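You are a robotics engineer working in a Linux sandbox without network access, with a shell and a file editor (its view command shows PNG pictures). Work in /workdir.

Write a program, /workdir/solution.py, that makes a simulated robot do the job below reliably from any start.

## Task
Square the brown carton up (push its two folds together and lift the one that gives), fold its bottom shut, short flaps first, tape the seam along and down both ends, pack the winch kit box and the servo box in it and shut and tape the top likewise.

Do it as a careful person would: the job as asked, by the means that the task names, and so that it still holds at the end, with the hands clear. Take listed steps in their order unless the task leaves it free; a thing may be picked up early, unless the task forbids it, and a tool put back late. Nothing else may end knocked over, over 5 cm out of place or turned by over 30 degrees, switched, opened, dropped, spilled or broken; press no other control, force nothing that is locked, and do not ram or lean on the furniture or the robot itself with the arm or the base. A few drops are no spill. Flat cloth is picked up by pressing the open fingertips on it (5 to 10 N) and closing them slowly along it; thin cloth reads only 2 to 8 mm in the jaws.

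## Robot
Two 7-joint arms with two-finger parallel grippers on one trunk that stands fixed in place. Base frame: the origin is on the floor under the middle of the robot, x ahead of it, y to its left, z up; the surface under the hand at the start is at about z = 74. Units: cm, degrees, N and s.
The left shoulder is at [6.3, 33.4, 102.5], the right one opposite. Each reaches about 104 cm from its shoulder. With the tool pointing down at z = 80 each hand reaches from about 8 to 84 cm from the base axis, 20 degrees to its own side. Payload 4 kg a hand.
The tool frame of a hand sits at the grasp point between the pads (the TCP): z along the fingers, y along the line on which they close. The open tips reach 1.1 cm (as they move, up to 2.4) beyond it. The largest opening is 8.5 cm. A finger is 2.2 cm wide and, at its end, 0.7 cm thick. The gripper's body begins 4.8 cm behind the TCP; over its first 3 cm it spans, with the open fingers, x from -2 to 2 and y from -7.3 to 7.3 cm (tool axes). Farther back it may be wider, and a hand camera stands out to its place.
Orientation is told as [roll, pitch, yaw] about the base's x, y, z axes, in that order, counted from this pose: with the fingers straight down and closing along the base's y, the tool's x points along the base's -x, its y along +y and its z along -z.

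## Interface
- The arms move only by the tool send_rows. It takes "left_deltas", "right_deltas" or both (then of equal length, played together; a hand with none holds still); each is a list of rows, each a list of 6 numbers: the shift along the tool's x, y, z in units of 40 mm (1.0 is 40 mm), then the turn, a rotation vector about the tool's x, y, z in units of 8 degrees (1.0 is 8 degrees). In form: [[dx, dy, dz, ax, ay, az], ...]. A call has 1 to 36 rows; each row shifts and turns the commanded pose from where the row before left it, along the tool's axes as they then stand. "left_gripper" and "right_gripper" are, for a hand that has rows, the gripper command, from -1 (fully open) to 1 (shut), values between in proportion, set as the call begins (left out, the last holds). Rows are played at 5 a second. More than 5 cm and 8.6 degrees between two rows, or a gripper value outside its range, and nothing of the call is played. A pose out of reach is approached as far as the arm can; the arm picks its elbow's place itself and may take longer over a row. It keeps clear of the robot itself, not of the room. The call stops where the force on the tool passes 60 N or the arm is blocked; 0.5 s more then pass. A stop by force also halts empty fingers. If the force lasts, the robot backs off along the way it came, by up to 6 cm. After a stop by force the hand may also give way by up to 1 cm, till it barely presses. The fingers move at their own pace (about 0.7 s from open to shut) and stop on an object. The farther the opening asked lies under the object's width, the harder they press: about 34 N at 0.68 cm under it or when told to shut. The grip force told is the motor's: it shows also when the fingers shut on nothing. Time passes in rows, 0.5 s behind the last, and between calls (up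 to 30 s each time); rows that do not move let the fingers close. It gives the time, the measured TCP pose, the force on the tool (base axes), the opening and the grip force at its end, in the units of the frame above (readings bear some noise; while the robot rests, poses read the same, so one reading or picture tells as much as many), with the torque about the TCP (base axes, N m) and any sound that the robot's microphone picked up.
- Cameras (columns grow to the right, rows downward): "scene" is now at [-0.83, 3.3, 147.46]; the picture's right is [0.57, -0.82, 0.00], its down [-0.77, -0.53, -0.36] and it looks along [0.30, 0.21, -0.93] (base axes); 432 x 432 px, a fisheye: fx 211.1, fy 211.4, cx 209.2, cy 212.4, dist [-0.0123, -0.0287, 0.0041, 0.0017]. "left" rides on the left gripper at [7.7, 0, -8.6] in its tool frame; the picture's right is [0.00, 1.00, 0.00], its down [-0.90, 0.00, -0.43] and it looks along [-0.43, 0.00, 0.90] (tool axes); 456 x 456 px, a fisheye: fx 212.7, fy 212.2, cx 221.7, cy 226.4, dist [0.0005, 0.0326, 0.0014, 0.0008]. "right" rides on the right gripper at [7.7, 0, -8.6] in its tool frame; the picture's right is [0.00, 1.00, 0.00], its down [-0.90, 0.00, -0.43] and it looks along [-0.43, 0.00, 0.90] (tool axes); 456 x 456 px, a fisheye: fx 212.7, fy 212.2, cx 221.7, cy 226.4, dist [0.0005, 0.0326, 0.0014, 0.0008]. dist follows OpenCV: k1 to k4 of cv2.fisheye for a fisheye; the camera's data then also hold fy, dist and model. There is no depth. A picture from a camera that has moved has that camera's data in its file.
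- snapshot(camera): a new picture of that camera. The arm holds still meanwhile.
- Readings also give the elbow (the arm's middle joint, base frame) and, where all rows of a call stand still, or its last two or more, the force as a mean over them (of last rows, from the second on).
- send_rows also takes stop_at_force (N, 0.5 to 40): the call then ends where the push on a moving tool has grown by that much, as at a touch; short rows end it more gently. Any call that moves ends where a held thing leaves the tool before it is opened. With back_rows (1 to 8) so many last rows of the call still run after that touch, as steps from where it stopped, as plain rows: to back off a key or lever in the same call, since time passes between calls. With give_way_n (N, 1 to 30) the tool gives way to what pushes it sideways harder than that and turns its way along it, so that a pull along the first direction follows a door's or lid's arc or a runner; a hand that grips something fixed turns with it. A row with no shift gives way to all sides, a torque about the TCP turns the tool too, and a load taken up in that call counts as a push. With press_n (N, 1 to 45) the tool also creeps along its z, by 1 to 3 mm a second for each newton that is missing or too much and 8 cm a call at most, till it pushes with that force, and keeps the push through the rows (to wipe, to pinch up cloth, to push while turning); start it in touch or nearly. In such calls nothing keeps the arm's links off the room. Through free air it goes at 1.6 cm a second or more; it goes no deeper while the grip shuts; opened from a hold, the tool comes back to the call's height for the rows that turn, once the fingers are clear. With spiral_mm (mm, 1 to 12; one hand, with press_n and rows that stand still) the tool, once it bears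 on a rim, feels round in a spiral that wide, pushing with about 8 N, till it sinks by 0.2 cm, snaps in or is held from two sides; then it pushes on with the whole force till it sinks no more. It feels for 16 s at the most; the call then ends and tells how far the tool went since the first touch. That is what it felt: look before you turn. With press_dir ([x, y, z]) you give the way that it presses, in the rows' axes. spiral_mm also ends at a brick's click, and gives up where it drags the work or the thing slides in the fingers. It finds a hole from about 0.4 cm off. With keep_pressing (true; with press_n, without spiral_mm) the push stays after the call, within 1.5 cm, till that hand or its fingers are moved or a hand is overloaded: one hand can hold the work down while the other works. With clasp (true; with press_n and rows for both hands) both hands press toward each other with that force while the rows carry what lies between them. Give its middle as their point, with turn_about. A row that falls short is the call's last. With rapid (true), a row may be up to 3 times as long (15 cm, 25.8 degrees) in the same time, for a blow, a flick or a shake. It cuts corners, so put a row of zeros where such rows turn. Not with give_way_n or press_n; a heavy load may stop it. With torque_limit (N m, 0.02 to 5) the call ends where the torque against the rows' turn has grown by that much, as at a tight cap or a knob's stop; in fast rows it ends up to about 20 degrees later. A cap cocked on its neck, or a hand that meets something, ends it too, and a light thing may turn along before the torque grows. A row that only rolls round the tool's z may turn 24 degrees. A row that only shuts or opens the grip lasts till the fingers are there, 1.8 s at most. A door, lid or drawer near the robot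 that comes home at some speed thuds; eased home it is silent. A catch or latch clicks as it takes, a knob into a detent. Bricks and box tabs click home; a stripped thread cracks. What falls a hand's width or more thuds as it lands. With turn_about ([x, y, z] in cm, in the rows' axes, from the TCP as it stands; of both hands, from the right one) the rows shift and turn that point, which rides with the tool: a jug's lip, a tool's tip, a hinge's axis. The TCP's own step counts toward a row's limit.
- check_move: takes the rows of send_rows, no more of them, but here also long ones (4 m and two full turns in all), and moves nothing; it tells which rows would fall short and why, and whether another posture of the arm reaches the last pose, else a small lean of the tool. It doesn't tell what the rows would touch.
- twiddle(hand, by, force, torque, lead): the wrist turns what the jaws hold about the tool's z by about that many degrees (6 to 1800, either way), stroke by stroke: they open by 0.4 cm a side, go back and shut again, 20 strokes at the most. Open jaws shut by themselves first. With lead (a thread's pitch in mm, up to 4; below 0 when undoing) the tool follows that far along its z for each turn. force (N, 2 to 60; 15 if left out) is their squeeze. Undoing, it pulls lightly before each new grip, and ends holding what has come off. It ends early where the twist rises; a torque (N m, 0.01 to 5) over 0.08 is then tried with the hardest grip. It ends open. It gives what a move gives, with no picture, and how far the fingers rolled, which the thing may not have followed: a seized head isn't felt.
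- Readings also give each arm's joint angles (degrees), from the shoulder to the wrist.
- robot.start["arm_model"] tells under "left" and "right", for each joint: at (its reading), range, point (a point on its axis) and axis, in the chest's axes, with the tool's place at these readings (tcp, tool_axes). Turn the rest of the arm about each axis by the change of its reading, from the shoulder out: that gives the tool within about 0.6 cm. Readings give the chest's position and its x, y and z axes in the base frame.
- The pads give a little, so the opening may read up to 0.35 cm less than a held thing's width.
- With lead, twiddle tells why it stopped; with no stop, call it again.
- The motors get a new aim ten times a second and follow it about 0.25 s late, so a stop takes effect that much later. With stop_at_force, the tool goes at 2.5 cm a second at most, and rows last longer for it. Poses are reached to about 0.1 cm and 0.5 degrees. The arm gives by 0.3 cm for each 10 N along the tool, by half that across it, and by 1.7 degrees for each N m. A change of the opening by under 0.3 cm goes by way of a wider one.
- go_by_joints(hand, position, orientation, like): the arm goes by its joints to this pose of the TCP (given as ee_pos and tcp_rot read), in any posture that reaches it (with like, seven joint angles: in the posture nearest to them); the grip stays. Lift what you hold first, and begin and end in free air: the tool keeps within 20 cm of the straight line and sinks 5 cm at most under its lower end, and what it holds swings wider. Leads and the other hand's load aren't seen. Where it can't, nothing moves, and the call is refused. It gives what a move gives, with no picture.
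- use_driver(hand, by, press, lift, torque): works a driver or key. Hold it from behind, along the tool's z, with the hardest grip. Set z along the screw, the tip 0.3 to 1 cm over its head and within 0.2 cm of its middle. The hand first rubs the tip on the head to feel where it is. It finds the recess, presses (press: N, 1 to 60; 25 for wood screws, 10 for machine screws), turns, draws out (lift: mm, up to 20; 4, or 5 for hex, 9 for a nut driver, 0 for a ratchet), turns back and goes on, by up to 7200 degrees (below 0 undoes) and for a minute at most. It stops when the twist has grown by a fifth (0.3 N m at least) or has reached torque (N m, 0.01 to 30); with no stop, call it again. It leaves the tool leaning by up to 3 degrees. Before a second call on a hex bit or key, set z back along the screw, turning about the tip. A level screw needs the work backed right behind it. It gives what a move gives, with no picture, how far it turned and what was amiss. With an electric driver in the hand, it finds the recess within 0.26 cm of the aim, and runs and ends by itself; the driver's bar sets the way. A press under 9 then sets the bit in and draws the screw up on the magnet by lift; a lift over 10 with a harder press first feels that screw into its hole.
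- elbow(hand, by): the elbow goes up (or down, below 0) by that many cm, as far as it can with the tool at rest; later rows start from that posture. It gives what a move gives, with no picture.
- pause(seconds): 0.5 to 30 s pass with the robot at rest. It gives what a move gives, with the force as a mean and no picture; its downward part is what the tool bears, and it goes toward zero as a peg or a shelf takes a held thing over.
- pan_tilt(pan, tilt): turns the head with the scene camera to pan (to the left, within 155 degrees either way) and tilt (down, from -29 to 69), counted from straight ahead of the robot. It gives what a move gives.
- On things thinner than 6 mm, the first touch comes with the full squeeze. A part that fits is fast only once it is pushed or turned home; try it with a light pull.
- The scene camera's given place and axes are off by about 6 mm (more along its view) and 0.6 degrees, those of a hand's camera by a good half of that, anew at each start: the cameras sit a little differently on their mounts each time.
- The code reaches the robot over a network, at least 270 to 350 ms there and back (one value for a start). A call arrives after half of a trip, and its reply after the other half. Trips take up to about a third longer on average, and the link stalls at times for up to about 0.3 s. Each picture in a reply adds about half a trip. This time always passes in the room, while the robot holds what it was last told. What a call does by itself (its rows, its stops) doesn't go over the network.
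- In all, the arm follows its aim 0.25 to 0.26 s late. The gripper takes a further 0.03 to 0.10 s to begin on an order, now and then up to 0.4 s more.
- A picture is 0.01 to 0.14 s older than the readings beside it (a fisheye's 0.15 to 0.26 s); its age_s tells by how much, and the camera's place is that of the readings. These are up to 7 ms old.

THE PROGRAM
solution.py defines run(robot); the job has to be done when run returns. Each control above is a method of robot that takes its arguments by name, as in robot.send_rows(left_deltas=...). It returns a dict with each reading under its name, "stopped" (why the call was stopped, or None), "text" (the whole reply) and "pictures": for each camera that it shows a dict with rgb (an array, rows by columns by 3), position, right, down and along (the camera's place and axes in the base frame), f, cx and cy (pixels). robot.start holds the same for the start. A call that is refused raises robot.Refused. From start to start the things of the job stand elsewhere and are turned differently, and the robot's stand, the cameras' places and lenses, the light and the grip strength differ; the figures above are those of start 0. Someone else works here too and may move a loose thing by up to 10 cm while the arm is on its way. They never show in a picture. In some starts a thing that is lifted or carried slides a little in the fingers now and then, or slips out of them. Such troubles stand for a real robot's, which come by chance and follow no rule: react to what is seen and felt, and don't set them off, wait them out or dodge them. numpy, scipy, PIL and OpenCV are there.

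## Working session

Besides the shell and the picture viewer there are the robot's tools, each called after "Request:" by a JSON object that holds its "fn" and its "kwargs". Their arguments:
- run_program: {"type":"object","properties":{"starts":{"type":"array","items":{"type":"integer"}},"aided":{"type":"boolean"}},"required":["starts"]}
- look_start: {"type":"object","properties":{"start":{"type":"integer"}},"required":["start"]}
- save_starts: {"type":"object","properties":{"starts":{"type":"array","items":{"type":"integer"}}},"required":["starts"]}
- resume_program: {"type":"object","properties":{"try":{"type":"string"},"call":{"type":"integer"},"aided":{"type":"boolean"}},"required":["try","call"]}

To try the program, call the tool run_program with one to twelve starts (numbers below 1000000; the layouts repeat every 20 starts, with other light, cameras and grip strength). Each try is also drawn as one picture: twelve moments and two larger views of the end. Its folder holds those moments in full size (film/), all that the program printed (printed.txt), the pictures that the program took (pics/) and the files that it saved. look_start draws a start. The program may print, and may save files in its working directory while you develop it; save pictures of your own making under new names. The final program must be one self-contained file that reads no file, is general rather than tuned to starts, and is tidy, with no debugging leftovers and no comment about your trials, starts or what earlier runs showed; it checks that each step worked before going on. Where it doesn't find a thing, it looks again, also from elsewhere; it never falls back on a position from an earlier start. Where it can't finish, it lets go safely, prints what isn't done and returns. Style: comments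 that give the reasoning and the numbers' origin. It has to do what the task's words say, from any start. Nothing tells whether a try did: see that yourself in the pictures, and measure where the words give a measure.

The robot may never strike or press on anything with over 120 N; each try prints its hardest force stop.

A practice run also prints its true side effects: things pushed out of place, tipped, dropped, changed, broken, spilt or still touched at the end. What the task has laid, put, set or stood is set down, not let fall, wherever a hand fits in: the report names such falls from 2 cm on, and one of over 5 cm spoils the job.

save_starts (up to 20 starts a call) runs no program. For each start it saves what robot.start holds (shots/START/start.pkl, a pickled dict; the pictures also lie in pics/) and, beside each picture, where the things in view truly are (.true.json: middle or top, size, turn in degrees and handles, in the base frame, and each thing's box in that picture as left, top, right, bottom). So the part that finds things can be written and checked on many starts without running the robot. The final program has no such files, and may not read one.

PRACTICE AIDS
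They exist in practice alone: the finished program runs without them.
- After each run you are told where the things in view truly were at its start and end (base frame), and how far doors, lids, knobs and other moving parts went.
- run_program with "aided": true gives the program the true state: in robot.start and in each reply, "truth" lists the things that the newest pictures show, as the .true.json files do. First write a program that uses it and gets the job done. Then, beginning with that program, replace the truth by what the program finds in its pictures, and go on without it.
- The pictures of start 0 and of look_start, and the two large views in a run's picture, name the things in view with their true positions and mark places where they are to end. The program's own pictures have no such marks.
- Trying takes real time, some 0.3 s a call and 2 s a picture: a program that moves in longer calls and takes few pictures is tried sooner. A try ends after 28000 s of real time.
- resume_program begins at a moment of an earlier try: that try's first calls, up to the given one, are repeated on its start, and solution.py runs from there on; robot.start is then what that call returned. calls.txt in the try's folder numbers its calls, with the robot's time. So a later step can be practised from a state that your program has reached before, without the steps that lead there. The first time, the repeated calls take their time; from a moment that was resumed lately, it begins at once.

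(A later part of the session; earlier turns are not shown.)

```bash
cd /workdir && sed -n '860,1517p' solution.py | head -c 29500
```

```text
TIP_EDGE = vec(-1.1, 0, 2.4)          # its edge on the side away from the camera
FOLD = 18.5                           # from the flat carton's middle to a fold
LEG = 4.9                             # the tape runs half-way down each end, as the leaflet shows
SEAM_YAW = 6.0                        # the hand with the gun then passes inside its own shoulder


def outward(place, hand, walls):
    """The way from the carton's middle to this hand's one of its long or short walls."""
    way = place.across if walls == "long" else place.along
    return way if way[1] * SIDE[hand] > 0 else -way


def flap_pose(hinge, inward, angle, radius, lean, clear=0.0):
    """Shut fingertips on the outside of a flap that is folded inward by angle."""
    along, out = Z * cos(angle) + inward * sin(angle), Z * sin(angle) - inward * cos(angle)
    R = leaning(inward, lean)
    return putting(hinge + along * radius + out * (CARD / 2 + clear + 1.1 * abs(R[:, 0] @ out)),
                   R, TIP)


class Opening:
    """Both hands' poses while the flat tube opens and its short walls rise by an angle.

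    way runs from the fold that gives to the backed one. The backing finger draws the tube
    9 cm along as it opens, so that its middle stays where it is.
    """

    GAP, LEAN = 4.5, 25.0

    def __init__(self, fold, way):
        self.fold, self.way = fold, way

    @staticmethod
    def drawn(angle):
        return float(np.interp(angle, [20, 110], [0, 9]))

    def foot(self, angle):
        return self.fold - self.way * self.drawn(angle)

    def clearing(self):
        """The backing hand's way out from under the overhanging wall."""
        return [shifted(self.backing(112), 4 * self.way + 1.5 * Z),
                putting(self.fold + 6 * self.way + 14 * Z, leaning(-self.way, 25), TIP)]

    def backing(self, angle):
        """Leaning by 5 degrees, the finger touches the lower layer only and leaves the upper one
        free to rise; later it leans out of the overhanging wall's way."""
        lean = np.interp(angle, [70, 110], [5, 40])
        out = np.interp(angle, [45, 90, 115], [0, 0.35, 1])
        up = np.interp(angle, [0, 30], [-0.04, 0.1]) + 2.2 * sin(lean)
        point = self.foot(angle) + self.way * out + Z * up
        return putting(point, leaning(-self.way, lean), TIP_EDGE)

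    def lifting(self, angle):
        """Half-open fingers astride the rising fold: the outer one pushes the short wall and the
        inner one bears on the top wall, so the fold cannot slip out from between them."""
        way = self.way
        crease = (self.foot(angle) - 22 * way + Z * CARD / 2
                  + WIDTH * (Z * sin(angle) - way * cos(angle)))
        below, slope = self.GAP * sin(self.LEAN) - CARD / 2, max(angle, 90 - self.LEAN)
        pad_end = crease - Z * below + way * (below * cos(slope) - CARD / 2) / sin(slope)
        # Short of square, a push on the top wall would lock the tube; beyond, it opens it.
        play = np.interp(angle, [85, 112], [0.5, -0.15])
        R = frame(way * sin(self.LEAN) - Z * cos(self.LEAN), X - way * way[0])
        outer = -np.sign(R[:, 1] @ way) * self.GAP / 2
        return putting(pad_end + play * Z, R, vec(0, outer, tip_length(self.GAP)))


CLASP_GAP = 5.0                       # wide enough for the two tips to steady the carton
LEVEL_CLASP = {LEFT: (180, 15), RIGHT: (0, 0)}    # the roll and sway that suit each wrist


def clasp_pose(middle, axis, hand, half, roll, sway):
    """Half-open fingertips on a wall; the camera is rolled about axis from straight up.

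    Both tips stay on the wall however the hand slants about its y. It slants so that the wrist
    rises over what lies on the table, and sways forward, away from its own shoulder.
    """
    out = axis * SIDE[hand]
    R = rot(axis, roll) @ frame(-out, Z)
    slant = np.clip((35 * Z + sway * np.cross(axis, Z)) @ R[:, 0], -36, 36)
    return putting(middle + out * (half + 1.1 * abs(sin(slant))), R @ rot(Y, -slant),
                   Z * tip_length(CLASP_GAP))


# The gun is held at the head of its handle, as near to its roller as can be. Leaning over the
# roll, the pads lie aslant and grip a longer piece of the handle; beyond 30 degrees the camera
# would touch the hub. All in the gun's own axes.
GRASP = vec(-5.0, -1.7, 3.5)
GRIP = DOWN @ rot(Y, 30) @ rot(Z, 180)
ROLLER, ROLLER_RADIUS = vec(14.1, -5.05, 2.9), 1.2
HELD_ROLLER = GRIP.T @ (ROLLER - GRASP)
HANDLE = 2.2


def holding(gun):
    """The hand's pose for a pose of the gun, which is that of its roller."""
    return putting(gun.p, gun.R @ GRIP, HELD_ROLLER)


def held_gun(hand):
    return Pose(hand.p + hand.R @ HELD_ROLLER, hand.R @ GRIP.T)


def raising(gun, bench):
    """Poses of the gun from lying flat to hanging on edge, to the right of the carton.

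    Lifted flat, its weight would twist it between the pads with 0.3 N m, more than a weak grip
    bears. So its head stays on the table while it is drawn round, to bring the wrist within
    reach, and rolled on edge.
    """
    flat = gun.point(*ROLLER)
    foot = vec(min(flat[0], bench.x + 16), bench.y - 35, TABLE)
    poses = [Pose(flat, gun_axes(gun.yaw))]
    for slope, roll in ((2, 0), (6, 18), (11, 36), (16, 54), (20, 70)):
        R = gun_axes(-36, slope, roll)
        lean = vec(R[2, 2], math.hypot(R[0, 2], R[1, 2]))
        # It bears on the corner of its side plate first, then on the roller's rim.
        poses.append(Pose(foot + (max(lean @ (2.9, 0.5), lean @ (2.4, 1.2)) - 0.1) * Z, R))
    return poses + [Pose(foot + vec(-3, 4, 26), gun_axes(-36, 45, 85))]


TAIL, TAIL_TO_HEAD = vec(-12.8, -1.7, 2.9), 28.1
SHOULDER = {hand: vec(6.3, 33.4 * side, 102.5) for hand, side in SIDE.items()}


def from_above(point, camera_side, hand=RIGHT):
    """The hand pointing down at a point; far out it leans, to reach."""
    out = (point - SHOULDER[hand]) * [1, 1, 0]
    lean = np.interp(np.linalg.norm(out), [50, 80], [0, 35])
    return Pose(point, frame(unit(out) * sin(lean) - Z * cos(lean), camera_side))


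def tail_arc(tail, yaw):
    """The tail's way up from where it lies till the gun stands on its head."""
    first = math.degrees(math.asin(np.clip((tail[2] - TABLE) / TAIL_TO_HEAD, 0.1, 0.9)))
    arc = [TAIL_TO_HEAD * (Z * sin(a) - heading(yaw) * cos(a)) for a in np.linspace(first, 90, 15)]
    return [tail + point - arc[0] for point in arc]


class Seam:
    """Poses of the upright gun at a shut carton; s runs along the seam, away from the robot."""

    def __init__(self, place, top):
        self.yaw, self.middle = place.yaw, place.point(up=top)
        self.along, self.across = place.along, place.across
        self.slid = 0.0               # how far the gun has slid forward in the fingers

    def pose(self, s, up, slope):
        R = gun_axes(self.yaw, slope, 90)
        return Pose(self.middle + self.along * s + Z * up - self.slid * R[:, 0], R)

    def where(self, gun):
        """The roller's s and its height over the carton's top."""
        roller = gun.p + self.slid * gun.R[:, 0] - self.middle
        return roller @ self.along, roller[2]


def outline(place, half_along, half_across):
    return np.array([place.point(a * half_along, b * half_across)[:2]
                     for a, b in ((1, 1), (1, -1), (-1, -1), (-1, 1))], np.float32)


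def glide(start, goal, count):
    """Places from start to goal, both included."""
    return [Place(*place) for place in np.linspace(start, goal, count)]


# ------------------------------------------------------------------- the job

class Job:
    """The steps. Each checks its own result, and each can be begun again after a mishap."""

    def __init__(self, robot):
        self.hands = Hands(robot)
        self.eyes = Eyes(self.hands)
        self.tries = 0                # how often the present step has failed
        self.pan = None
        self.edge = None              # x of the table's front edge
        self.bench = None             # where the carton is worked on
        self.carton = None
        self.forms = {0: flat_carton()}   # how the carton may look now, by what each look means
        self.form = 0
        self.on_flaps = True          # it stands on its open flaps, bottom up
        self.boxes = {}               # the places of those not yet packed
        self.gun = self.gun_home = None
        self.put_back = None          # puts down what a hand holds
        self.pushes = 0               # how often the flat carton's folds have been pushed
        self.taped = False            # the present seam has its strip

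    # ---- looking

    def watch_pose(self, hand):
        """Up at the side, where the camera sees the carton past the fingers."""
        ahead = (0, -7, 6)[self.tries % 3]
        return Pose(self.bench.point(up=34) + vec(ahead, 24 * SIDE[hand], 0),
                    leaning(-SIDE[hand] * Y, 40))

    def turn_head(self):
        """Each new try looks from elsewhere."""
        pan = (-10, 12, -32)[self.tries % 3]
        if pan != self.pan:
            self.hands.call("pan_tilt", pan=pan, tilt=55)
            self.pan = pan

    def watch(self, *hands):
        self.turn_head()
        self.hands.reach({hand: [self.watch_pose(hand)] for hand in hands or BOTH})

    def withdraw(self, by, height=31):
        """Each hand moves off by its shift and rises over the flaps."""
        goals = {}
        for hand, shift in by.items():
            off = shifted(self.hands.aim[hand], shift)
            goals[hand] = [off, Pose(at_height(off.p, max(off.p[2], TABLE + height)), off.R)]
        self.hands.move(goals, step=3)

    def find(self, forms, guess, least, sight):
        """Looks near a thing's last place, then on the whole table; gives its form and place."""
        for near in [guess, None] if guess else [None]:
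            fits = {form: sight.fit(shape, near) if near else sight.search(shape)
                    for form, shape in forms.items()}
            form = max(fits, key=lambda form: fits[form].evidence * abs(fits[form].share))
            if fits[form].share >= least:
                return form, fits[form].place
        raise Trouble(f"the {forms[form].name} is not seen as it should be")

    def find_carton(self, guess=None, sight=None):
        guess = guess or self.carton
        self.form, place = self.find(self.forms, guess, 0.6, sight or self.eyes.look())
        self.carton = place.turned_near(guess.yaw if guess else 90)
        return self.carton

    def find_box(self, box, sight):
        """Six tenths of a box show its colour, but glare can bleach half of that. So a poor fit
        holds only if it is the best on the whole table."""
        name = box.shape.name
        fit = sight.fit(box.shape, self.boxes[name], (0, 180)) if name in self.boxes else None
        if not fit or fit.share < 0.25:
            fit = sight.search(box.shape)
        if fit.coloured < 0.15:
            raise Trouble(f"the {name} is not seen")
        self.boxes[name] = fit.place
        return fit.place

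    def find_gun(self, sight):
        self.gun = self.find({0: GUN}, self.gun, 0.45, sight)[1]
        return self.gun

    def still_there(self, *cameras):
        """A last look before touching the carton: somebody may have moved it meanwhile."""
        before = self.carton
        now = self.find_carton(sight=self.eyes.look(*cameras))
        if now.distance(before) > 1.5 or abs(now.yaw - before.yaw) > 6:
            raise Trouble("the carton has been moved")

    def overview(self):
        """The whole table, seen from the head and from a hand high over each end."""
        self.turn_head()
        ahead, aside = ((40, 0), (50, -10), (34, 7))[self.tries % 3]
        self.hands.reach({LEFT: [Pose(vec(ahead, 26 + aside, TABLE + 32), leaning(-Y, 12))],
                          RIGHT: [Pose(vec(ahead, -48 - aside, TABLE + 32), leaning(Y, 12))]})
        return self.eyes.look()

    def survey(self):
        sight = self.overview()
        self.eyes.align_scene(sight, self.forms[0], self.find_carton(sight=sight))
        self.find_carton(sight=sight)
        self.find_gun(sight)
        for box in (WINCH, SERVO):
            self.find_box(box, sight)
        self.edge = sight.table_edge()
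        # Near the edge, for the gun needs room behind the carton; nearer than 41 the arm
        # folds up too far. The carton needs 24 cm from its middle to the gun's to turn round.
        self.bench = Place(float(np.clip(self.edge + 20, 41, 45)), max(-14, self.gun.y + 24), 90)

    # ---- the boxes

    def box_grasp(self, box, place, ahead=0.0):
        """Across the box, 2.2 cm down its sides; its middle lies ahead toward the camera."""
        return putting(place.point(up=box.height - 2.2), frame(-Z, place.along),
                       vec(ahead, 0, tip_length(box.width)))

    def pick(self, box, ahead, onward):
        """Takes a box with the left hand; onward gives the later poses for a grasp's place."""
        hands, name = self.hands, box.shape.name

        def plan(place):
            grasp = self.box_grasp(box, place, ahead)
            # From aside, on a side within easy reach, the camera sees the box without glare.
            aside = min((8 * place.along, 12 * place.across, -12 * place.across),
                        key=lambda by: np.linalg.norm(grasp.p + by - self.bench.point(along=40)))
            elsewhere = vec(-4, 3, 2) * (self.tries % 3)
            return [shifted(grasp, 14 * Z + aside + elsewhere), grasp] + onward(place)

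        for _ in range(4):
            seen = self.boxes[name]
            place = max((seen.turned_near(0), seen.turned_near(180)),
                        key=lambda way: hands.lasting(LEFT, plan(way))[0] + 12 * cos(way.yaw))
            hands.reach({LEFT: plan(place)}, {LEFT: box.width + 2.4})
            if self.find_box(box, self.eyes.look("scene", LEFT)).distance(seen) < 2.5:
                break
        place = self.boxes[name].turned_near(place.yaw)
        grasp = self.box_grasp(box, place, ahead)
        hands.move({LEFT: [shifted(grasp, 10 * Z), shifted(grasp, 4 * Z)]})
        if hands.move({LEFT: grasp}, step=0.5, stop_at_force=5):
            raise Trouble(f"a finger met the {name}")
        # The fingers would not feel a late shift along the box. The carton has 1.5 cm to spare.
        shift = self.find_box(box, self.eyes.look("scene", LEFT)).point() - place.point()
        if abs(shift @ place.along) > 1.2:
            raise Trouble(f"the {name} has been moved")
        # A box that has been dropped may lie on its narrow side.
        self.grip(LEFT, (box.height - 0.5, box.width + 0.5), name)

        def put_back():
            high = [Pose(at_height(p, TABLE + 26), R) for p, R in (hands.aim[LEFT], grasp)]
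            hands.move({LEFT: high + [shifted(grasp, 6 * Z)]}, step=3)
            self.set_down(LEFT, grasp, box.width + 2)

        self.put_back = put_back
        return place

    def grip(self, hand, widths, name, gap=SHUT):
        self.hands.jaws({hand: gap})
        if not widths[0] < self.hands.gap(hand) < widths[1]:
            raise Trouble(f"the {name} is not in the fingers")
        self.hands.loaded.add(hand)

    def set_down(self, hand, pose, gap, leeway=5.5):
        """Lowers the load till it bears, and lets go. One that has slid in the fingers or tipped
        hangs up to 4 cm lower, and a firmer push sets it level."""
        hands = self.hands
        hands.move({hand: shifted(pose, 5 * Z)}, step=0.5, stop_at_force=5)
        if hands.pose(hand).p[2] > pose.p[2] + leeway:
            raise Trouble("something is in the way of setting down")
        hands.move({hand: shifted(pose, 0.8 * Z)}, step=0.3, stop_at_force=8)
        if hands.force(hand)[2] < 4:
            hands.move({hand: shifted(pose, -1.2 * Z)}, step=0.15, stop_at_force=3)
        hands.loaded.discard(hand)
        hands.jaws({hand: gap})

    def free_spot(self, box, zone):
        """The nearest place on bare table where the box and the fingers round it have room."""
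        here = self.boxes[box.shape.name]
        grid = level_grid((self.edge, self.bench.x + 19), (self.bench.y, 42), TABLE, 1.0)
        free = np.any([np.isin(view.classes(grid), (PLAIN, BRIGHT, SHADE))
                       for view in self.eyes.look("scene", LEFT).views], axis=0).astype(np.uint8)
        other = next(place for place in self.boxes.values() if place is not here)
        for shape, value in ((outline(here, box.length / 2 + 2, box.width / 2 + 2), 1),
                             (outline(other, WINCH.length / 2, WINCH.width / 2), 0), (zone, 0)):
            cells = np.rint(shape - grid[0, 0, :2]).astype(np.int32)
            cv2.fillConvexPoly(free, cells[:, ::-1], value)
        room = cv2.distanceTransform(np.pad(free, 1), cv2.DIST_L2, 5)[1:-1, 1:-1]
        lack = np.maximum(box.length / 2 + 3 - room, 0)
        cost = 30 * lack + np.linalg.norm(grid - here.point(), axis=2)
        x, y, _ = grid[np.unravel_index(cost.argmin(), cost.shape)]
        return Place(x, y, here.yaw)

    def make_room(self):
        """Sets the boxes aside where they lie in the way of the flat carton or the left finger."""
        goal = self.flat_goal()
        shapes = [outline(place, FOLD + 1, TUBE + 1) for place in glide(self.carton, goal, 5)[1:]]
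        zone = cv2.convexHull(np.vstack(shapes + [outline(goal, FOLD + 5, 4)]))[:, 0]
        for box in (WINCH, SERVO):
            name = box.shape.name
            if not cv2.intersectConvexConvex(
                    zone, outline(self.boxes[name], box.length / 2, box.width / 2))[0]:
                continue
            spot = self.free_spot(box, zone)
            place = self.pick(box, 0, lambda way: [self.box_grasp(box, spot._replace(yaw=way.yaw))])
            start, end = (self.box_grasp(box, at._replace(yaw=place.yaw)) for at in (place, spot))
            self.hands.move({LEFT: [shifted(start, 6 * Z), shifted(end, 6 * Z)]}, step=2)
            self.set_down(LEFT, end, box.width + 2)
            self.boxes[name] = spot
            self.withdraw({LEFT: 5 * Z}, 17)
            self.watch(LEFT)

    # ---- squaring up

    def flat_goal(self):
        """Flat, it needs more room: the gun's roll stands 7 cm out from the gun's middle, and
        the half-open hand takes 8 cm between that and the fold."""
        return self.bench._replace(y=max(self.bench.y + 1.5, self.gun.y + FOLD + 16.5))

    def lay_straight(self):
        """Slides the flat carton to the bench under two fingertips."""
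        hands, goal = self.hands, self.flat_goal()

        def tips(hand, place, up):
            out = outward(place, hand, "short")
            return putting(place.point(up=up) + 12 * out, leaning(-out, 0), TIP)

        for _ in range(4):
            if self.carton.distance(goal) < 2 and abs(self.carton.yaw - goal.yaw) < 4:
                return
            hands.reach({hand: [tips(hand, self.carton, 18), tips(hand, self.carton, 1),
                                tips(hand, goal, 1)] for hand in BOTH}, dict.fromkeys(BOTH, SHUT))
            self.still_there()
            start = self.carton
            hands.move({hand: tips(hand, start, 3) for hand in BOTH})
            hands.move({hand: tips(hand, start, 0.5) for hand in BOTH}, step=0.3, stop_at_force=3)
            hands.play({hand: [hands.aim[hand]] * 4 for hand in BOTH}, press_n=11)
            hands.follow({hand: [tips(hand, place, 1) for place in glide(start, goal, 30)]
                          for hand in BOTH}, press_n=11)
            self.withdraw(dict.fromkeys(BOTH, 2 * Z), 18)
            self.find_carton(guess=goal)
        raise Trouble("the flat carton did not follow")

    def push_fold(self, hand, way, *stages):
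        """Feels for the fold, then pushes it in and lifts it: a rise and a force for each stage."""
        hands = self.hands
        if not hands.shift({hand: 5 * way}, step=0.3, stop_at_force=4):
            raise Trouble("the carton's fold was not felt")
        for rise, force in stages:
            here = hands.aim[hand]
            hands.press(hand, between(here, shifted(here, rise * Z), 0.25), way, force)
            # On its arc the fold comes in by 2 cm at most.
            if (hands.pose(hand).p - here.p) @ way > 4:
                raise Trouble("the fold slipped off the finger")

    def break_creases(self, tube, lifter, backer):
        """One fingertip backs a fold; the other hand pushes the opposite fold in and lifts it."""
        hands, way, back = self.hands, tube.way, tube.backing(0)
        push = putting(tube.fold - way * (2 * FOLD + 2) + 0.87 * Z, leaning(way, 7), TIP_EDGE)
        astride = shifted(tube.lifting(7), -2 * way)
        hands.reach({lifter: [shifted(push, 17 * Z), push, astride, tube.lifting(70),
                              tube.lifting(135)],
                     backer: [shifted(back, 17 * Z), back, tube.backing(70)] + tube.clearing()},
                    dict.fromkeys(BOTH, SHUT))
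        self.still_there()
        down = {backer: shifted(back, 1.2 * way), lifter: push}
        hands.move({hand: shifted(pose, 2.5 * Z) for hand, pose in down.items()})
        touched = hands.move(down, step=0.4, stop_at_force=6)
        if touched and hands.pose(backer).p[2] > back.p[2] + 0.3:
            raise Trouble("a finger came down on something")
        hands.move({backer: back, lifter: push}, step=0.5)
        self.pushes += 1
        # The creases break at about 25 N, and only under an upright finger; once they are open,
        # a light push keeps the fold on it. Let go, the fold stays some 3 cm up.
        self.push_fold(lifter, way, (2.5, 28), (3.5, 8))
        hands.shift({lifter: -2.5 * Z - 2.5 * way}, step=0.7)
        hands.move({lifter: [shifted(hands.aim[lifter], 4 * Z), shifted(astride, 6 * Z)]},
                   {lifter: Opening.GAP})
        if hands.move({lifter: astride}, step=0.5, stop_at_force=12):
            raise Trouble("the fingers did not get astride the fold")
        self.push_fold(lifter, way, (4.3, 9))

    def square_up(self):
        """Card springs back: only when bent on to about 135 degrees does the tube rest square."""
        hands, angle = self.hands, self.form
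        if angle >= 80:
            return
        if angle == 0:
            self.make_room()
            self.lay_straight()
            # Which fold gives does not show; if one has twice refused, the other is tried.
            self.carton = self.carton.turned_near(-90 if self.pushes % 3 == 2 else 90)
        way = self.carton.along
        backer, lifter = BOTH if way[1] > 0 else BOTH[::-1]
        if angle == 0:
            tube = Opening(self.carton.point(FOLD), way)
            self.break_creases(tube, lifter, backer)
        else:
            tube = Opening(self.carton.point(LENGTH / 2 + Opening.drawn(angle)), way)
            ready = {backer: shifted(tube.backing(angle), 1.5 * way),
                     lifter: shifted(tube.lifting(angle - 12), Z - way)}
            plans = {backer: [shifted(ready[backer], 22 * Z), ready[backer]] + tube.clearing(),
                     lifter: [shifted(ready[lifter], 14 * Z), ready[lifter], tube.lifting(135)]}
            hands.reach(plans, {backer: SHUT, lifter: Opening.GAP})
            self.still_there()
            hands.move(ready, step=1.5)
        self.forms = {0: flat_carton(), **{a: lying_carton(a) for a in (25, 45, 62, 74, 90)}}
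        self.carton = Place(*(tube.fold - 19 * way)[:2], self.carton.yaw)
        angles = np.arange(max(angle - 6, 24), 113, 2.5)
        if hands.move({backer: list(map(tube.backing, angles)),
                       lifter: list(map(tube.lifting, angles))}, stop_at_force=25):
            raise Trouble("the carton did not open")
        aside, above = tube.clearing()
        hands.play({lifter: [tube.lifting(a) for a in range(113, 121)],
                    backer: between(hands.aim[backer], aside, 0.8)})
        hands.move({backer: above})
        hands.play({lifter: [tube.lifting(a) for a in np.arange(121, 141, 1.2)]}, stop_at_force=12)
        hands.move({lifter: [tube.lifting(a) for a in range(130, 84, -2)]})
        self.withdraw({lifter: 3 * Z - 2 * way, backer: 2 * way}, 26)
        self.watch()
        self.find_carton()
        if self.form < 80:
            raise Trouble(f"the carton sprang back to {self.form} degrees")

    # ---- turning

    def carry(self, walls, heights, goal, roll, grips, arrived=lambda: None):
        """Clasps the carton between two walls, rolls it in the air and sets it down at goal.

        The hands begin and end at the two heights; grips gives each hand's first roll and sway.
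        """
        hands, start = self.hands, self.carton
        half = (WIDTH if walls == "long" else LENGTH) / 2 + CARD / 2

        def pose(hand, place, up, rolled, clear=0.0):
            first, sway = grips[hand]
            return clasp_pose(place.point(up=up), outward(place, LEFT, walls), hand,
                              half + clear, first + rolled, sway)

        # No corner is more than 16 cm from the axis of a roll.
        high = 17.5 if roll else heights[0] + 1.5
        way = ([(place, up, 0) for place, up in zip(glide(start, goal, 10),
                                                    np.linspace(heights[0], high, 10))]
               + [(goal, high, part) for part in np.linspace(0, roll, abs(roll) // 5 + 1)[1:]]
               + [(goal, up, roll) for up in np.r_[np.linspace(high, heights[1] + 1, 7),
                                                   heights[1] + vec(0.7, 0.4, 0.15, -0.1)]])
        off = [(goal, heights[1], roll, 3), (goal, 27, roll, 4)]
        hands.reach({hand: [pose(hand, *stage) for stage in
                            [(start, 27, 0, 3), way[0] + (3,)] + way[::4] + off]
                     for hand in (RIGHT, LEFT)}, dict.fromkeys(BOTH, CLASP_GAP))
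        self.still_there()
        hands.move({hand: pose(hand, *way[0], 3) for hand in BOTH}, step=2.5)
        hands.move({hand: pose(hand, *way[0], -1.5) for hand in BOTH}, step=0.4, stop_at_force=2.5)
        hands.play({hand: [hands.aim[hand]] * 4 for hand in BOTH}, clasp=True, press_n=8)
        spans = [np.linalg.norm(at(LEFT).p - at(RIGHT).p)
                 for at in (hands.pose, lambda hand: pose(hand, *way[0]))]
        if abs(spans[0] - spans[1]) > 1.5:
            raise Trouble("the carton is not between the hands")
        paths = {hand: [pose(hand, *stage) for stage in way] for hand in BOTH}
        try:
            hands.follow(paths, clasp=True, press_n=8)
        except Trouble:
            last = nearest(paths[RIGHT], hands.pose(RIGHT))
            hands.follow({hand: path[last::-1] for hand, path in paths.items()},
                         clasp=True, press_n=8)
            raise
        self.carton = goal
        arrived()
        hands.shift({hand: 3 * outward(goal, hand, walls) for hand in BOTH}, step=0.7)
        hands.move({hand: pose(hand, *off[1]) for hand in BOTH}, step=3)
        self.watch()
        self.find_carton()

    def expect(self, short=0.0, long=0.0):
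        """From now on the standing carton's upper flaps are folded by these angles."""
        self.forms = {"standing": standing_carton(self.on_flaps, short, long)}

    def stand_up(self):
        """A quarter turn stands the tube on one end's flaps, with the other end's flaps up."""
        if self.form != "standing":
            self.forms = {"lying": lying_carton(), "standing": standing_carton(True)}
            self.carry("short", (WIDTH / 2, TUBE), self.bench, 90, LEVEL_CLASP)
        if self.form != "standing":
            raise Trouble("the carton does not stand")
        self.expect()

    def turn_over(self):
        """Half a turn onto the taped bottom, square to the robot. Held 2.5 cm from the open
        rim, it starts and ends high enough for the hands."""
        def arrived():
            self.on_flaps = False
            self.expect()

        if self.on_flaps:
            self.carry("long", (FLAP + 2.5, rim_height(False) - 2.5),
                       self.bench._replace(yaw=0), -180,
                       {LEFT: (220, 28), RIGHT: (180, 10)}, arrived)

    def seam_place(self):
        """At the top the hand works 7 cm lower, which takes more room behind and less before."""
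        nearer = 0 if self.on_flaps else np.clip(self.bench.x - self.edge - 17.5, 0, 3)
        return self.bench._replace(x=self.bench.x - nearer, yaw=SEAM_YAW)

    def swivel(self, goal):
        """Turns the standing carton on the spot by a long flap, so both hands face a flap."""
        # The flap in hand goes between the side that faces the robot and the right side.
        hands, start = self.hands, self.carton.turned_near(-40)

        def pinch(place):
            return Pose(place.point(0, -WIDTH / 2, rim_height(self.on_flaps) + 4.5),
                        frame(-Z, place.along))

        path = [pinch(place) for place in glide(start, goal, 30)]
        hands.reach({RIGHT: [shifted(path[0], 12 * Z)] + path[::4]}, {RIGHT: 5.5})
        self.still_there()
        hands.move({RIGHT: shifted(path[0], 6 * Z)})
        if hands.move({RIGHT: path[0]}, step=0.5, stop_at_force=4):
            raise Trouble("a finger met the flap's edge")
        hands.jaws({RIGHT: SHUT})
        hands.play({RIGHT: path})
        self.carton = goal
        hands.jaws({RIGHT: 4})
        self.withdraw({RIGHT: 7 * Z})
        self.watch()
        if abs(self.find_carton().yaw - goal.yaw) > 8 or self.carton.distance(goal) > 3:
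            raise Trouble(
```

```bash
cd /workdir && ls src; cat rs.py bd.sh fin.sh dg.sh; cat src/x_job.py src/hook.py; cat tmp/ed.py; ls runs/082_start208 | tr '\n' ' ' | cut -c1-900; sed -n '76,124p' solution.py
```

```text
hook.py
p0_head.py
p1_arm.py
p2_hands.py
p3_things.py
p4_vision.py
p5_moves.py
p6_job.py
x_boxes.py
x_break.py
x_cam.py
x_drop.py
x_fall.py
x_job.py
x_survey.py
x_swing.py
z_run.py
#!/usr/bin/env python3
"""rs.py [rundir step] [last]: builds solution.py (dev), resuming at a step"""
import sys,glob,base64,re,subprocess
a=sys.argv[1:]; x=open('/workdir/src/x_job.py').read()
if len(a)>=2:
    d=glob.glob(f'/workdir/runs/{a[0]}*')[0]; raw=open(f'{d}/state{int(a[1]):02d}.pkl','rb').read()
    x=x.replace('STATE = None',f'STATE = {base64.b64encode(raw)!r}').replace('FIRST, LAST = 0, 99',f'FIRST, LAST = {a[1]}, {a[2] if len(a)>2 else 99}')
    print(d,[l for l in open(d+'/log.txt') if l.startswith(f'== {int(a[1])} ')])
elif a: x=x.replace('FIRST, LAST = 0, 99',f'FIRST, LAST = 0, {a[0]}')
open('/workdir/tmp/x_run.py','w').write(x); subprocess.run(['/workdir/bd.sh','tmp/x_run.py'])
#!/bin/bash
cd /workdir; cat src/p[0-9]*.py src/hook.py "$@" > solution.py && python3 chk.py
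#!/bin/bash
cd /workdir; cat src/p[0-9]*.py src/z_run.py | grep -v '#DEV' > solution.py && python3 chk.py; wc -l solution.py
#!/bin/bash
# digest of a run: step times, troubles, end state
for d in /workdir/runs/$1*; do echo "## ${d##*/}"; awk '/^== [0-9]/{s=$2; printf "%s:%s ", $2, $NF; next} /^PRINT|^FAILED|REFUSED|Error|^== END|heard: .*(thud|crack)/{printf "\n  [%s] %s\n", s, substr($0,1,230)}' $d/log.txt | sed 's/t=//g' | grep -v '^$'; grep -i "force" $d/printed.txt | head -3; done
STATE = None
FIRST, LAST = 0, 99
def print(*a, **k):
    import builtins
    if 'file' in k: builtins.print(*a, **k)
    else: log('PRINT', *a)
def run(robot):
    r = Spy(robot)
    job = Job.__new__(Job)
    if STATE:
        st = pickle.loads(base64.b64decode(STATE)); r.n = st['n']
        job.hands = Hands(r); job.eyes = Eyes.__new__(Eyes); job.eyes.hands = job.hands
        job.__dict__.update(st['job']); job.eyes.error, job.eyes.table = st['eyes']; job.hands.loaded = st['loaded']
    else: job.__init__(r)
    def spy_find(forms, guess, least, sight):
        t0 = _time.process_time(); fits = []
        for m in ('fit', 'search'):
            def wrapit(f, m=m):
                def g(*a):
                    x = f(*a); fits.append(f'{m[0]}{x.share:.2f}'); return x
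                return g
            setattr(sight, m, wrapit(getattr(Sight, m).__get__(sight)))
        name = next(iter(forms.values())).name
        try: form, p = Job.find(job, forms, guess, least, sight)
        except Trouble: log(f'  SEE#{r.n} {name} NOT FOUND', *fits, ' TRUE', truth_line(r.seen)); raise
        log(f'  SEE#{r.n} {name} [{form}] {p.x:.2f},{p.y:.2f},{p.yaw:.1f}', *fits, f't{_time.process_time()-t0:.1f}  TRUE', truth_line(r.seen))
        return form, p
    job.find = spy_find
    for i, (name, step) in enumerate(job.steps()):
        if not FIRST <= i <= LAST: continue
        r.tag = f's{i:02d}'
        pickle.dump(dict(n=r.n, job={k: v for k, v in job.__dict__.items() if k not in ('hands', 'eyes', 'find') and not callable(v)}, eyes=(job.eyes.error, job.eyes.table), loaded=job.hands.loaded), open(f'state{i:02d}.pkl', 'wb'))
        log(f'== {i} {name} call {r.n} t={r.last.get("time_s", 0):.0f}')
        try: ok = job.attempt(step)
        except Exception as e: ok = False; log(traceback.format_exc())
        if not ok:
            log('FAILED', name)
            for c in Eyes.CAMERAS: job.hands.picture(c)
            log(truth_line(r.truth)); return
    log(f'== END t={r.last.get("time_s", 0):.0f}', truth_line(r.truth))
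    if LAST >= 15:
        r.tag = 'end'; H = job.hands; c = job.carton
        for sgn in (1, -1):
            try:
                w = c.along * sgn
                H.reach({LEFT: [Pose(c.point(sgn * 13, 2, 24), frame(-Z * cos(15) - w * sin(15), w + 0.6 * c.across))]}, {LEFT: OPEN})
                H.picture(LEFT)
            except Trouble as e: log('inspect', e)
        job.watch()

# ======================= DEV HOOK =======================
import pickle, time as _time, traceback, base64
np.set_printoptions(precision=2, suppress=True, linewidth=200)
def log(*a): print(*a, file=open('log.txt', 'a'))
class Spy:
    def __init__(s, r, n0=0):
        s._r = r; s.start = r.start; s.Refused = r.Refused; s.n = n0; s.last = r.start; s.tag = ''; s.truth = {}; s.seen = {}; s.verbose = True
        if 'arm_model' not in s.start: s.start = dict(s.start); s.start.update(ARM0)
    def __getattr__(s, name):
        f = getattr(s._r, name)
        def g(**k):
            try: r = f(**k)
            except s.Refused as e: log('REFUSED', name, e); raise
            s.n += 1
            if 'left_ee_pos' in r: s.last = r
            if name == 'snapshot':
                tr = r.get('truth'); tr = tr['things'] if isinstance(tr, dict) else tr
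                T = {t['name']: t for t in tr or []}; s.truth.update(T); s.seen = T
                pic = r['pictures'][k['camera']]
                if k['camera'] == 'scene': log(f'  #{s.n} look', truth_line({a: b for a, b in T.items() if a.startswith('brown')}))
                pickle.dump(dict(pic=pic, truth=T, cam=k['camera'], tag=s.tag, reading={a: b for a, b in s.last.items() if a.startswith(('left_', 'right_', 'time'))}), open(f"v{s.n:03d}_{s.tag}_{k['camera']}.pkl", 'wb'))
            elif name == 'check_move': s.verbose and log(f'  #{s.n} check', r['text'][:200])
            elif s.verbose:
                hs = [h for h in BOTH if h + '_deltas' in k or k.get('hand') == h]
                o = ' '.join(f'{a}={b}' for a, b in k.items() if a in ('press_n', 'stop_at_force', 'clasp', 'keep_pressing'))
                t = f"  #{s.n} {r.get('time_s', 0):.0f}s {name[:4]}{len(k.get(hs[0] + '_deltas', [])) if hs else ''} {o}"
                for h in hs:
                    t += f" {h[0].upper()}{np.round(r[h + '_ee_pos'], 1).tolist()} F{r[h + '_wrist_force']} g{r[h + '_finger_gap']} q{np.round(r[h + '_joint angles']).astype(int).tolist()}".replace(', ', ',')
                ex = [l for l in r.get('text', '').split('\n') if l.strip() and not l.startswith(('left_', 'right_', 'time_s', 'chest', 'head', 'truth', 'left joints', 'right joints', 'stops so far'))]
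                log(t, ('!! ' + ' | '.join(ex)[:230]) if ex else '')
            return r
        return g
def truth_line(T):
    s = ''
    for n, t in sorted(T.items()):
        if 'now' in t and n.startswith('brown') and abs(t['now']) > 2: s += n.replace('brown carton ', '').replace(' flap', '').replace('bottom', 'B').replace('top', 'T').replace(' wall', 'W').replace(' ', '') + f"={t['now']:.0f} "
    for n in ('brown carton', 'red tape gun', 'winch kit box', 'servo box'):
        if n in T: t = T[n]; s += f"| {n[:3]} {t['centre']} y{t['yaw']:.0f} t{t['tilt']} "
    return s
ARM0={'arm_model': {'left': {'at': [0.3, 34.49, -42.75, 70.79, 22.79, 83.01, 139.45], 'range': [[-175.0, 175.0], [-126.0, 126.0], [-175.0, 175.0], [2.0, 145.0], [-175.0, 175.0], [-117.0, 117.0], [-175.0, 175.0]], 'point': [[6.0, 33.0, -12.84], [6.0, 33.54, 0.0], [17.92, 34.11, 17.34], [29.47, 33.58, 34.92], [44.84, 19.67, 32.64], [52.82, 12.83, 31.35], [52.81, 12.81, 14.6]], 'axis': [[0.0, 0.0, -1.0], [0.0053, 1.0, 0.0], [0.5663, -0.003, 0.8242], [0.5634, 0.7313, -0.3844], [0.7544, -0.645, -0.1215], [0.6498, 0.7601, 0.0], [0.0001, -0.0001, -1.0]], 'slides': [False, False, False, False, False, False, False], 'tcp': [52.81, 12.81, 0.4], 'tool_axes': [[-1.0, -0.0004, -0.0001], [-0.0004, 1.0, -0.0001], [0.0001, -0.0001, -1.0]]}, 'right': {'at': [-39.38, 32.76, -79.32, 84.62, 32.15, 88.76, 141.26], 'range': [[-175.0, 175.0], [-126.0, 126.0], [-175.0, 175.0], [2.0, 145.0], [-175.0, 175.0], [-117.0, 117.0], [-175.0, 175.0]], 'point': [[6.0, -33.0, -12.84], [5.66, -33.42, 0.0], [14.05, -41.13, 17.69], [22.52, -47.93, 35.72], [38.44, -34.46, 35.63], [46.69, -27.82, 35.41], [46.7, -27.8, 18.66]], 'axis': [[0.0, 0.0, 1.0], [0.6344, 0.773, 0.0], [-0.4182, 0.3433, -0.841], [-0.5212, 0.6675, 0.5317], [-0.7799,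 -0.6256, 0.0209], [-0.6257, 0.78, -0.0003], [-0.0008, -0.0002, 1.0]], 'slides': [False, False, False, False, False, False, False], 'tcp': [46.71, -27.8, 4.46], 'tool_axes': [[-1.0, 0.0, -0.0008], [0.0, 1.0, 0.0002], [0.0008, 0.0002, -1.0]]}}, 'chest position': [0.0, -0.01, 102.48]}
import sys as _sys, types as _types
_m = _sys.modules['sol'] = _types.ModuleType('sol')
for _c in (Pose, Place, Shape, Box): _c.__module__ = 'sol'; setattr(_m, _c.__name__, _c)
_sw = swapped_share
def swapped_share(a, b):
    x = _sw(a, b); log(f'  SWAP {x:.2f}'); return x
def edit(p,*pairs):
    p='/workdir/src/'+p; s=open(p).read()
    for a,b in pairs:
        assert s.count(a)==1,(s.count(a),a); s=s.replace(a,b)
    open(p,'w').write(s)
calls.txt film film.png log.txt pics printed.txt solution.py state00.pkl state01.pkl state02.pkl state03.pkl state04.pkl state05.pkl state06.pkl state07.pkl state08.pkl state09.pkl state10.pkl state11.pkl state12.pkl state13.pkl state14.pkl state15.pkl v005_s00_scene.pkl v006_s00_left.pkl v007_s00_right.pkl v010_s01_scene.pkl v011_s01_left.pkl v012_s01_right.pkl v018_s01_scene.pkl v019_s01_left.pkl v020_s01_right.pkl v023_s01_scene.pkl v024_s01_left.pkl v025_s01_right.pkl v046_s01_scene.pkl v047_s01_left.pkl v048_s01_right.pkl v052_s02_scene.pkl v053_s02_left.pkl v054_s02_right.pkl v064_s02_scene.pkl v065_s02_left.pkl v066_s02_right.pkl v069_s03_scene.pkl v070_s03_left.pkl v071_s03_right.pkl v079_s03_scene.pkl v080_s03_left.pkl v081_s03_right.pkl v083_s04_scene.pkl v084_s04_left.pkl v085_s04_right.pkl v093_s04_scene.pkl v094_s04_left.pkl v095_s04_right.pkl v097_s05_scene.pkl v098_s05_lef
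    if s < 1e-4:
        return np.degrees(v) if c > 0 else Rotation.from_matrix(R).as_rotvec(degrees=True)
    return v / s * math.degrees(math.atan2(s, c))


def frame(z, x):
    """Tool axes with the fingers along z and the camera's side as near to x as can be."""
    z = unit(z)
    x = unit(x - z * (x @ z))
    return np.column_stack([x, np.cross(z, x), z])


def leaning(inward, deg):
    """Tool axes with the fingers pointing down and by deg inward, the camera outside."""
    return frame(inward * sin(deg) - Z * cos(deg), -inward * cos(deg) - Z * sin(deg))


def shifted(pose, by):
    return Pose(pose.p + by, pose.R)


def between(a, b, step=4.0, turn=7.5, pivot=np.zeros(3)):
    """Poses from a (left out) to b; the point pivot (tool axes) goes in a straight line."""
    twist = turn_of(a.R.T @ b.R)
    angle = np.linalg.norm(twist)
    start, end = a.p + a.R @ pivot, b.p + b.R @ pivot
    way = np.linalg.norm(end - start) + math.radians(angle) * np.linalg.norm(pivot)
    count = max(1, math.ceil(way / step - 1e-6), math.ceil(angle / turn - 1e-6))
    poses = []
    for u in np.arange(1, count + 1) / count:
        R = a.R @ rot(twist / angle, angle * u) if angle > 1e-6 else b.R
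        poses.append(Pose(start + (end - start) * u - R @ pivot, R))
    return poses


def through(*poses, **pace):
    return [pose for a, b in zip(poses, poses[1:]) for pose in between(a, b, **pace)]


def apart(a, b):
    """How far two poses differ; 2.5 degrees count like 1 cm."""
    return np.linalg.norm(a.p - b.p) + np.linalg.norm(turn_of(a.R.T @ b.R)) / 2.5


def nearest(path, pose):
    return int(np.argmin([apart(step, pose) for step in path]))


# ---------------------------------------------------------------- kinematics
```

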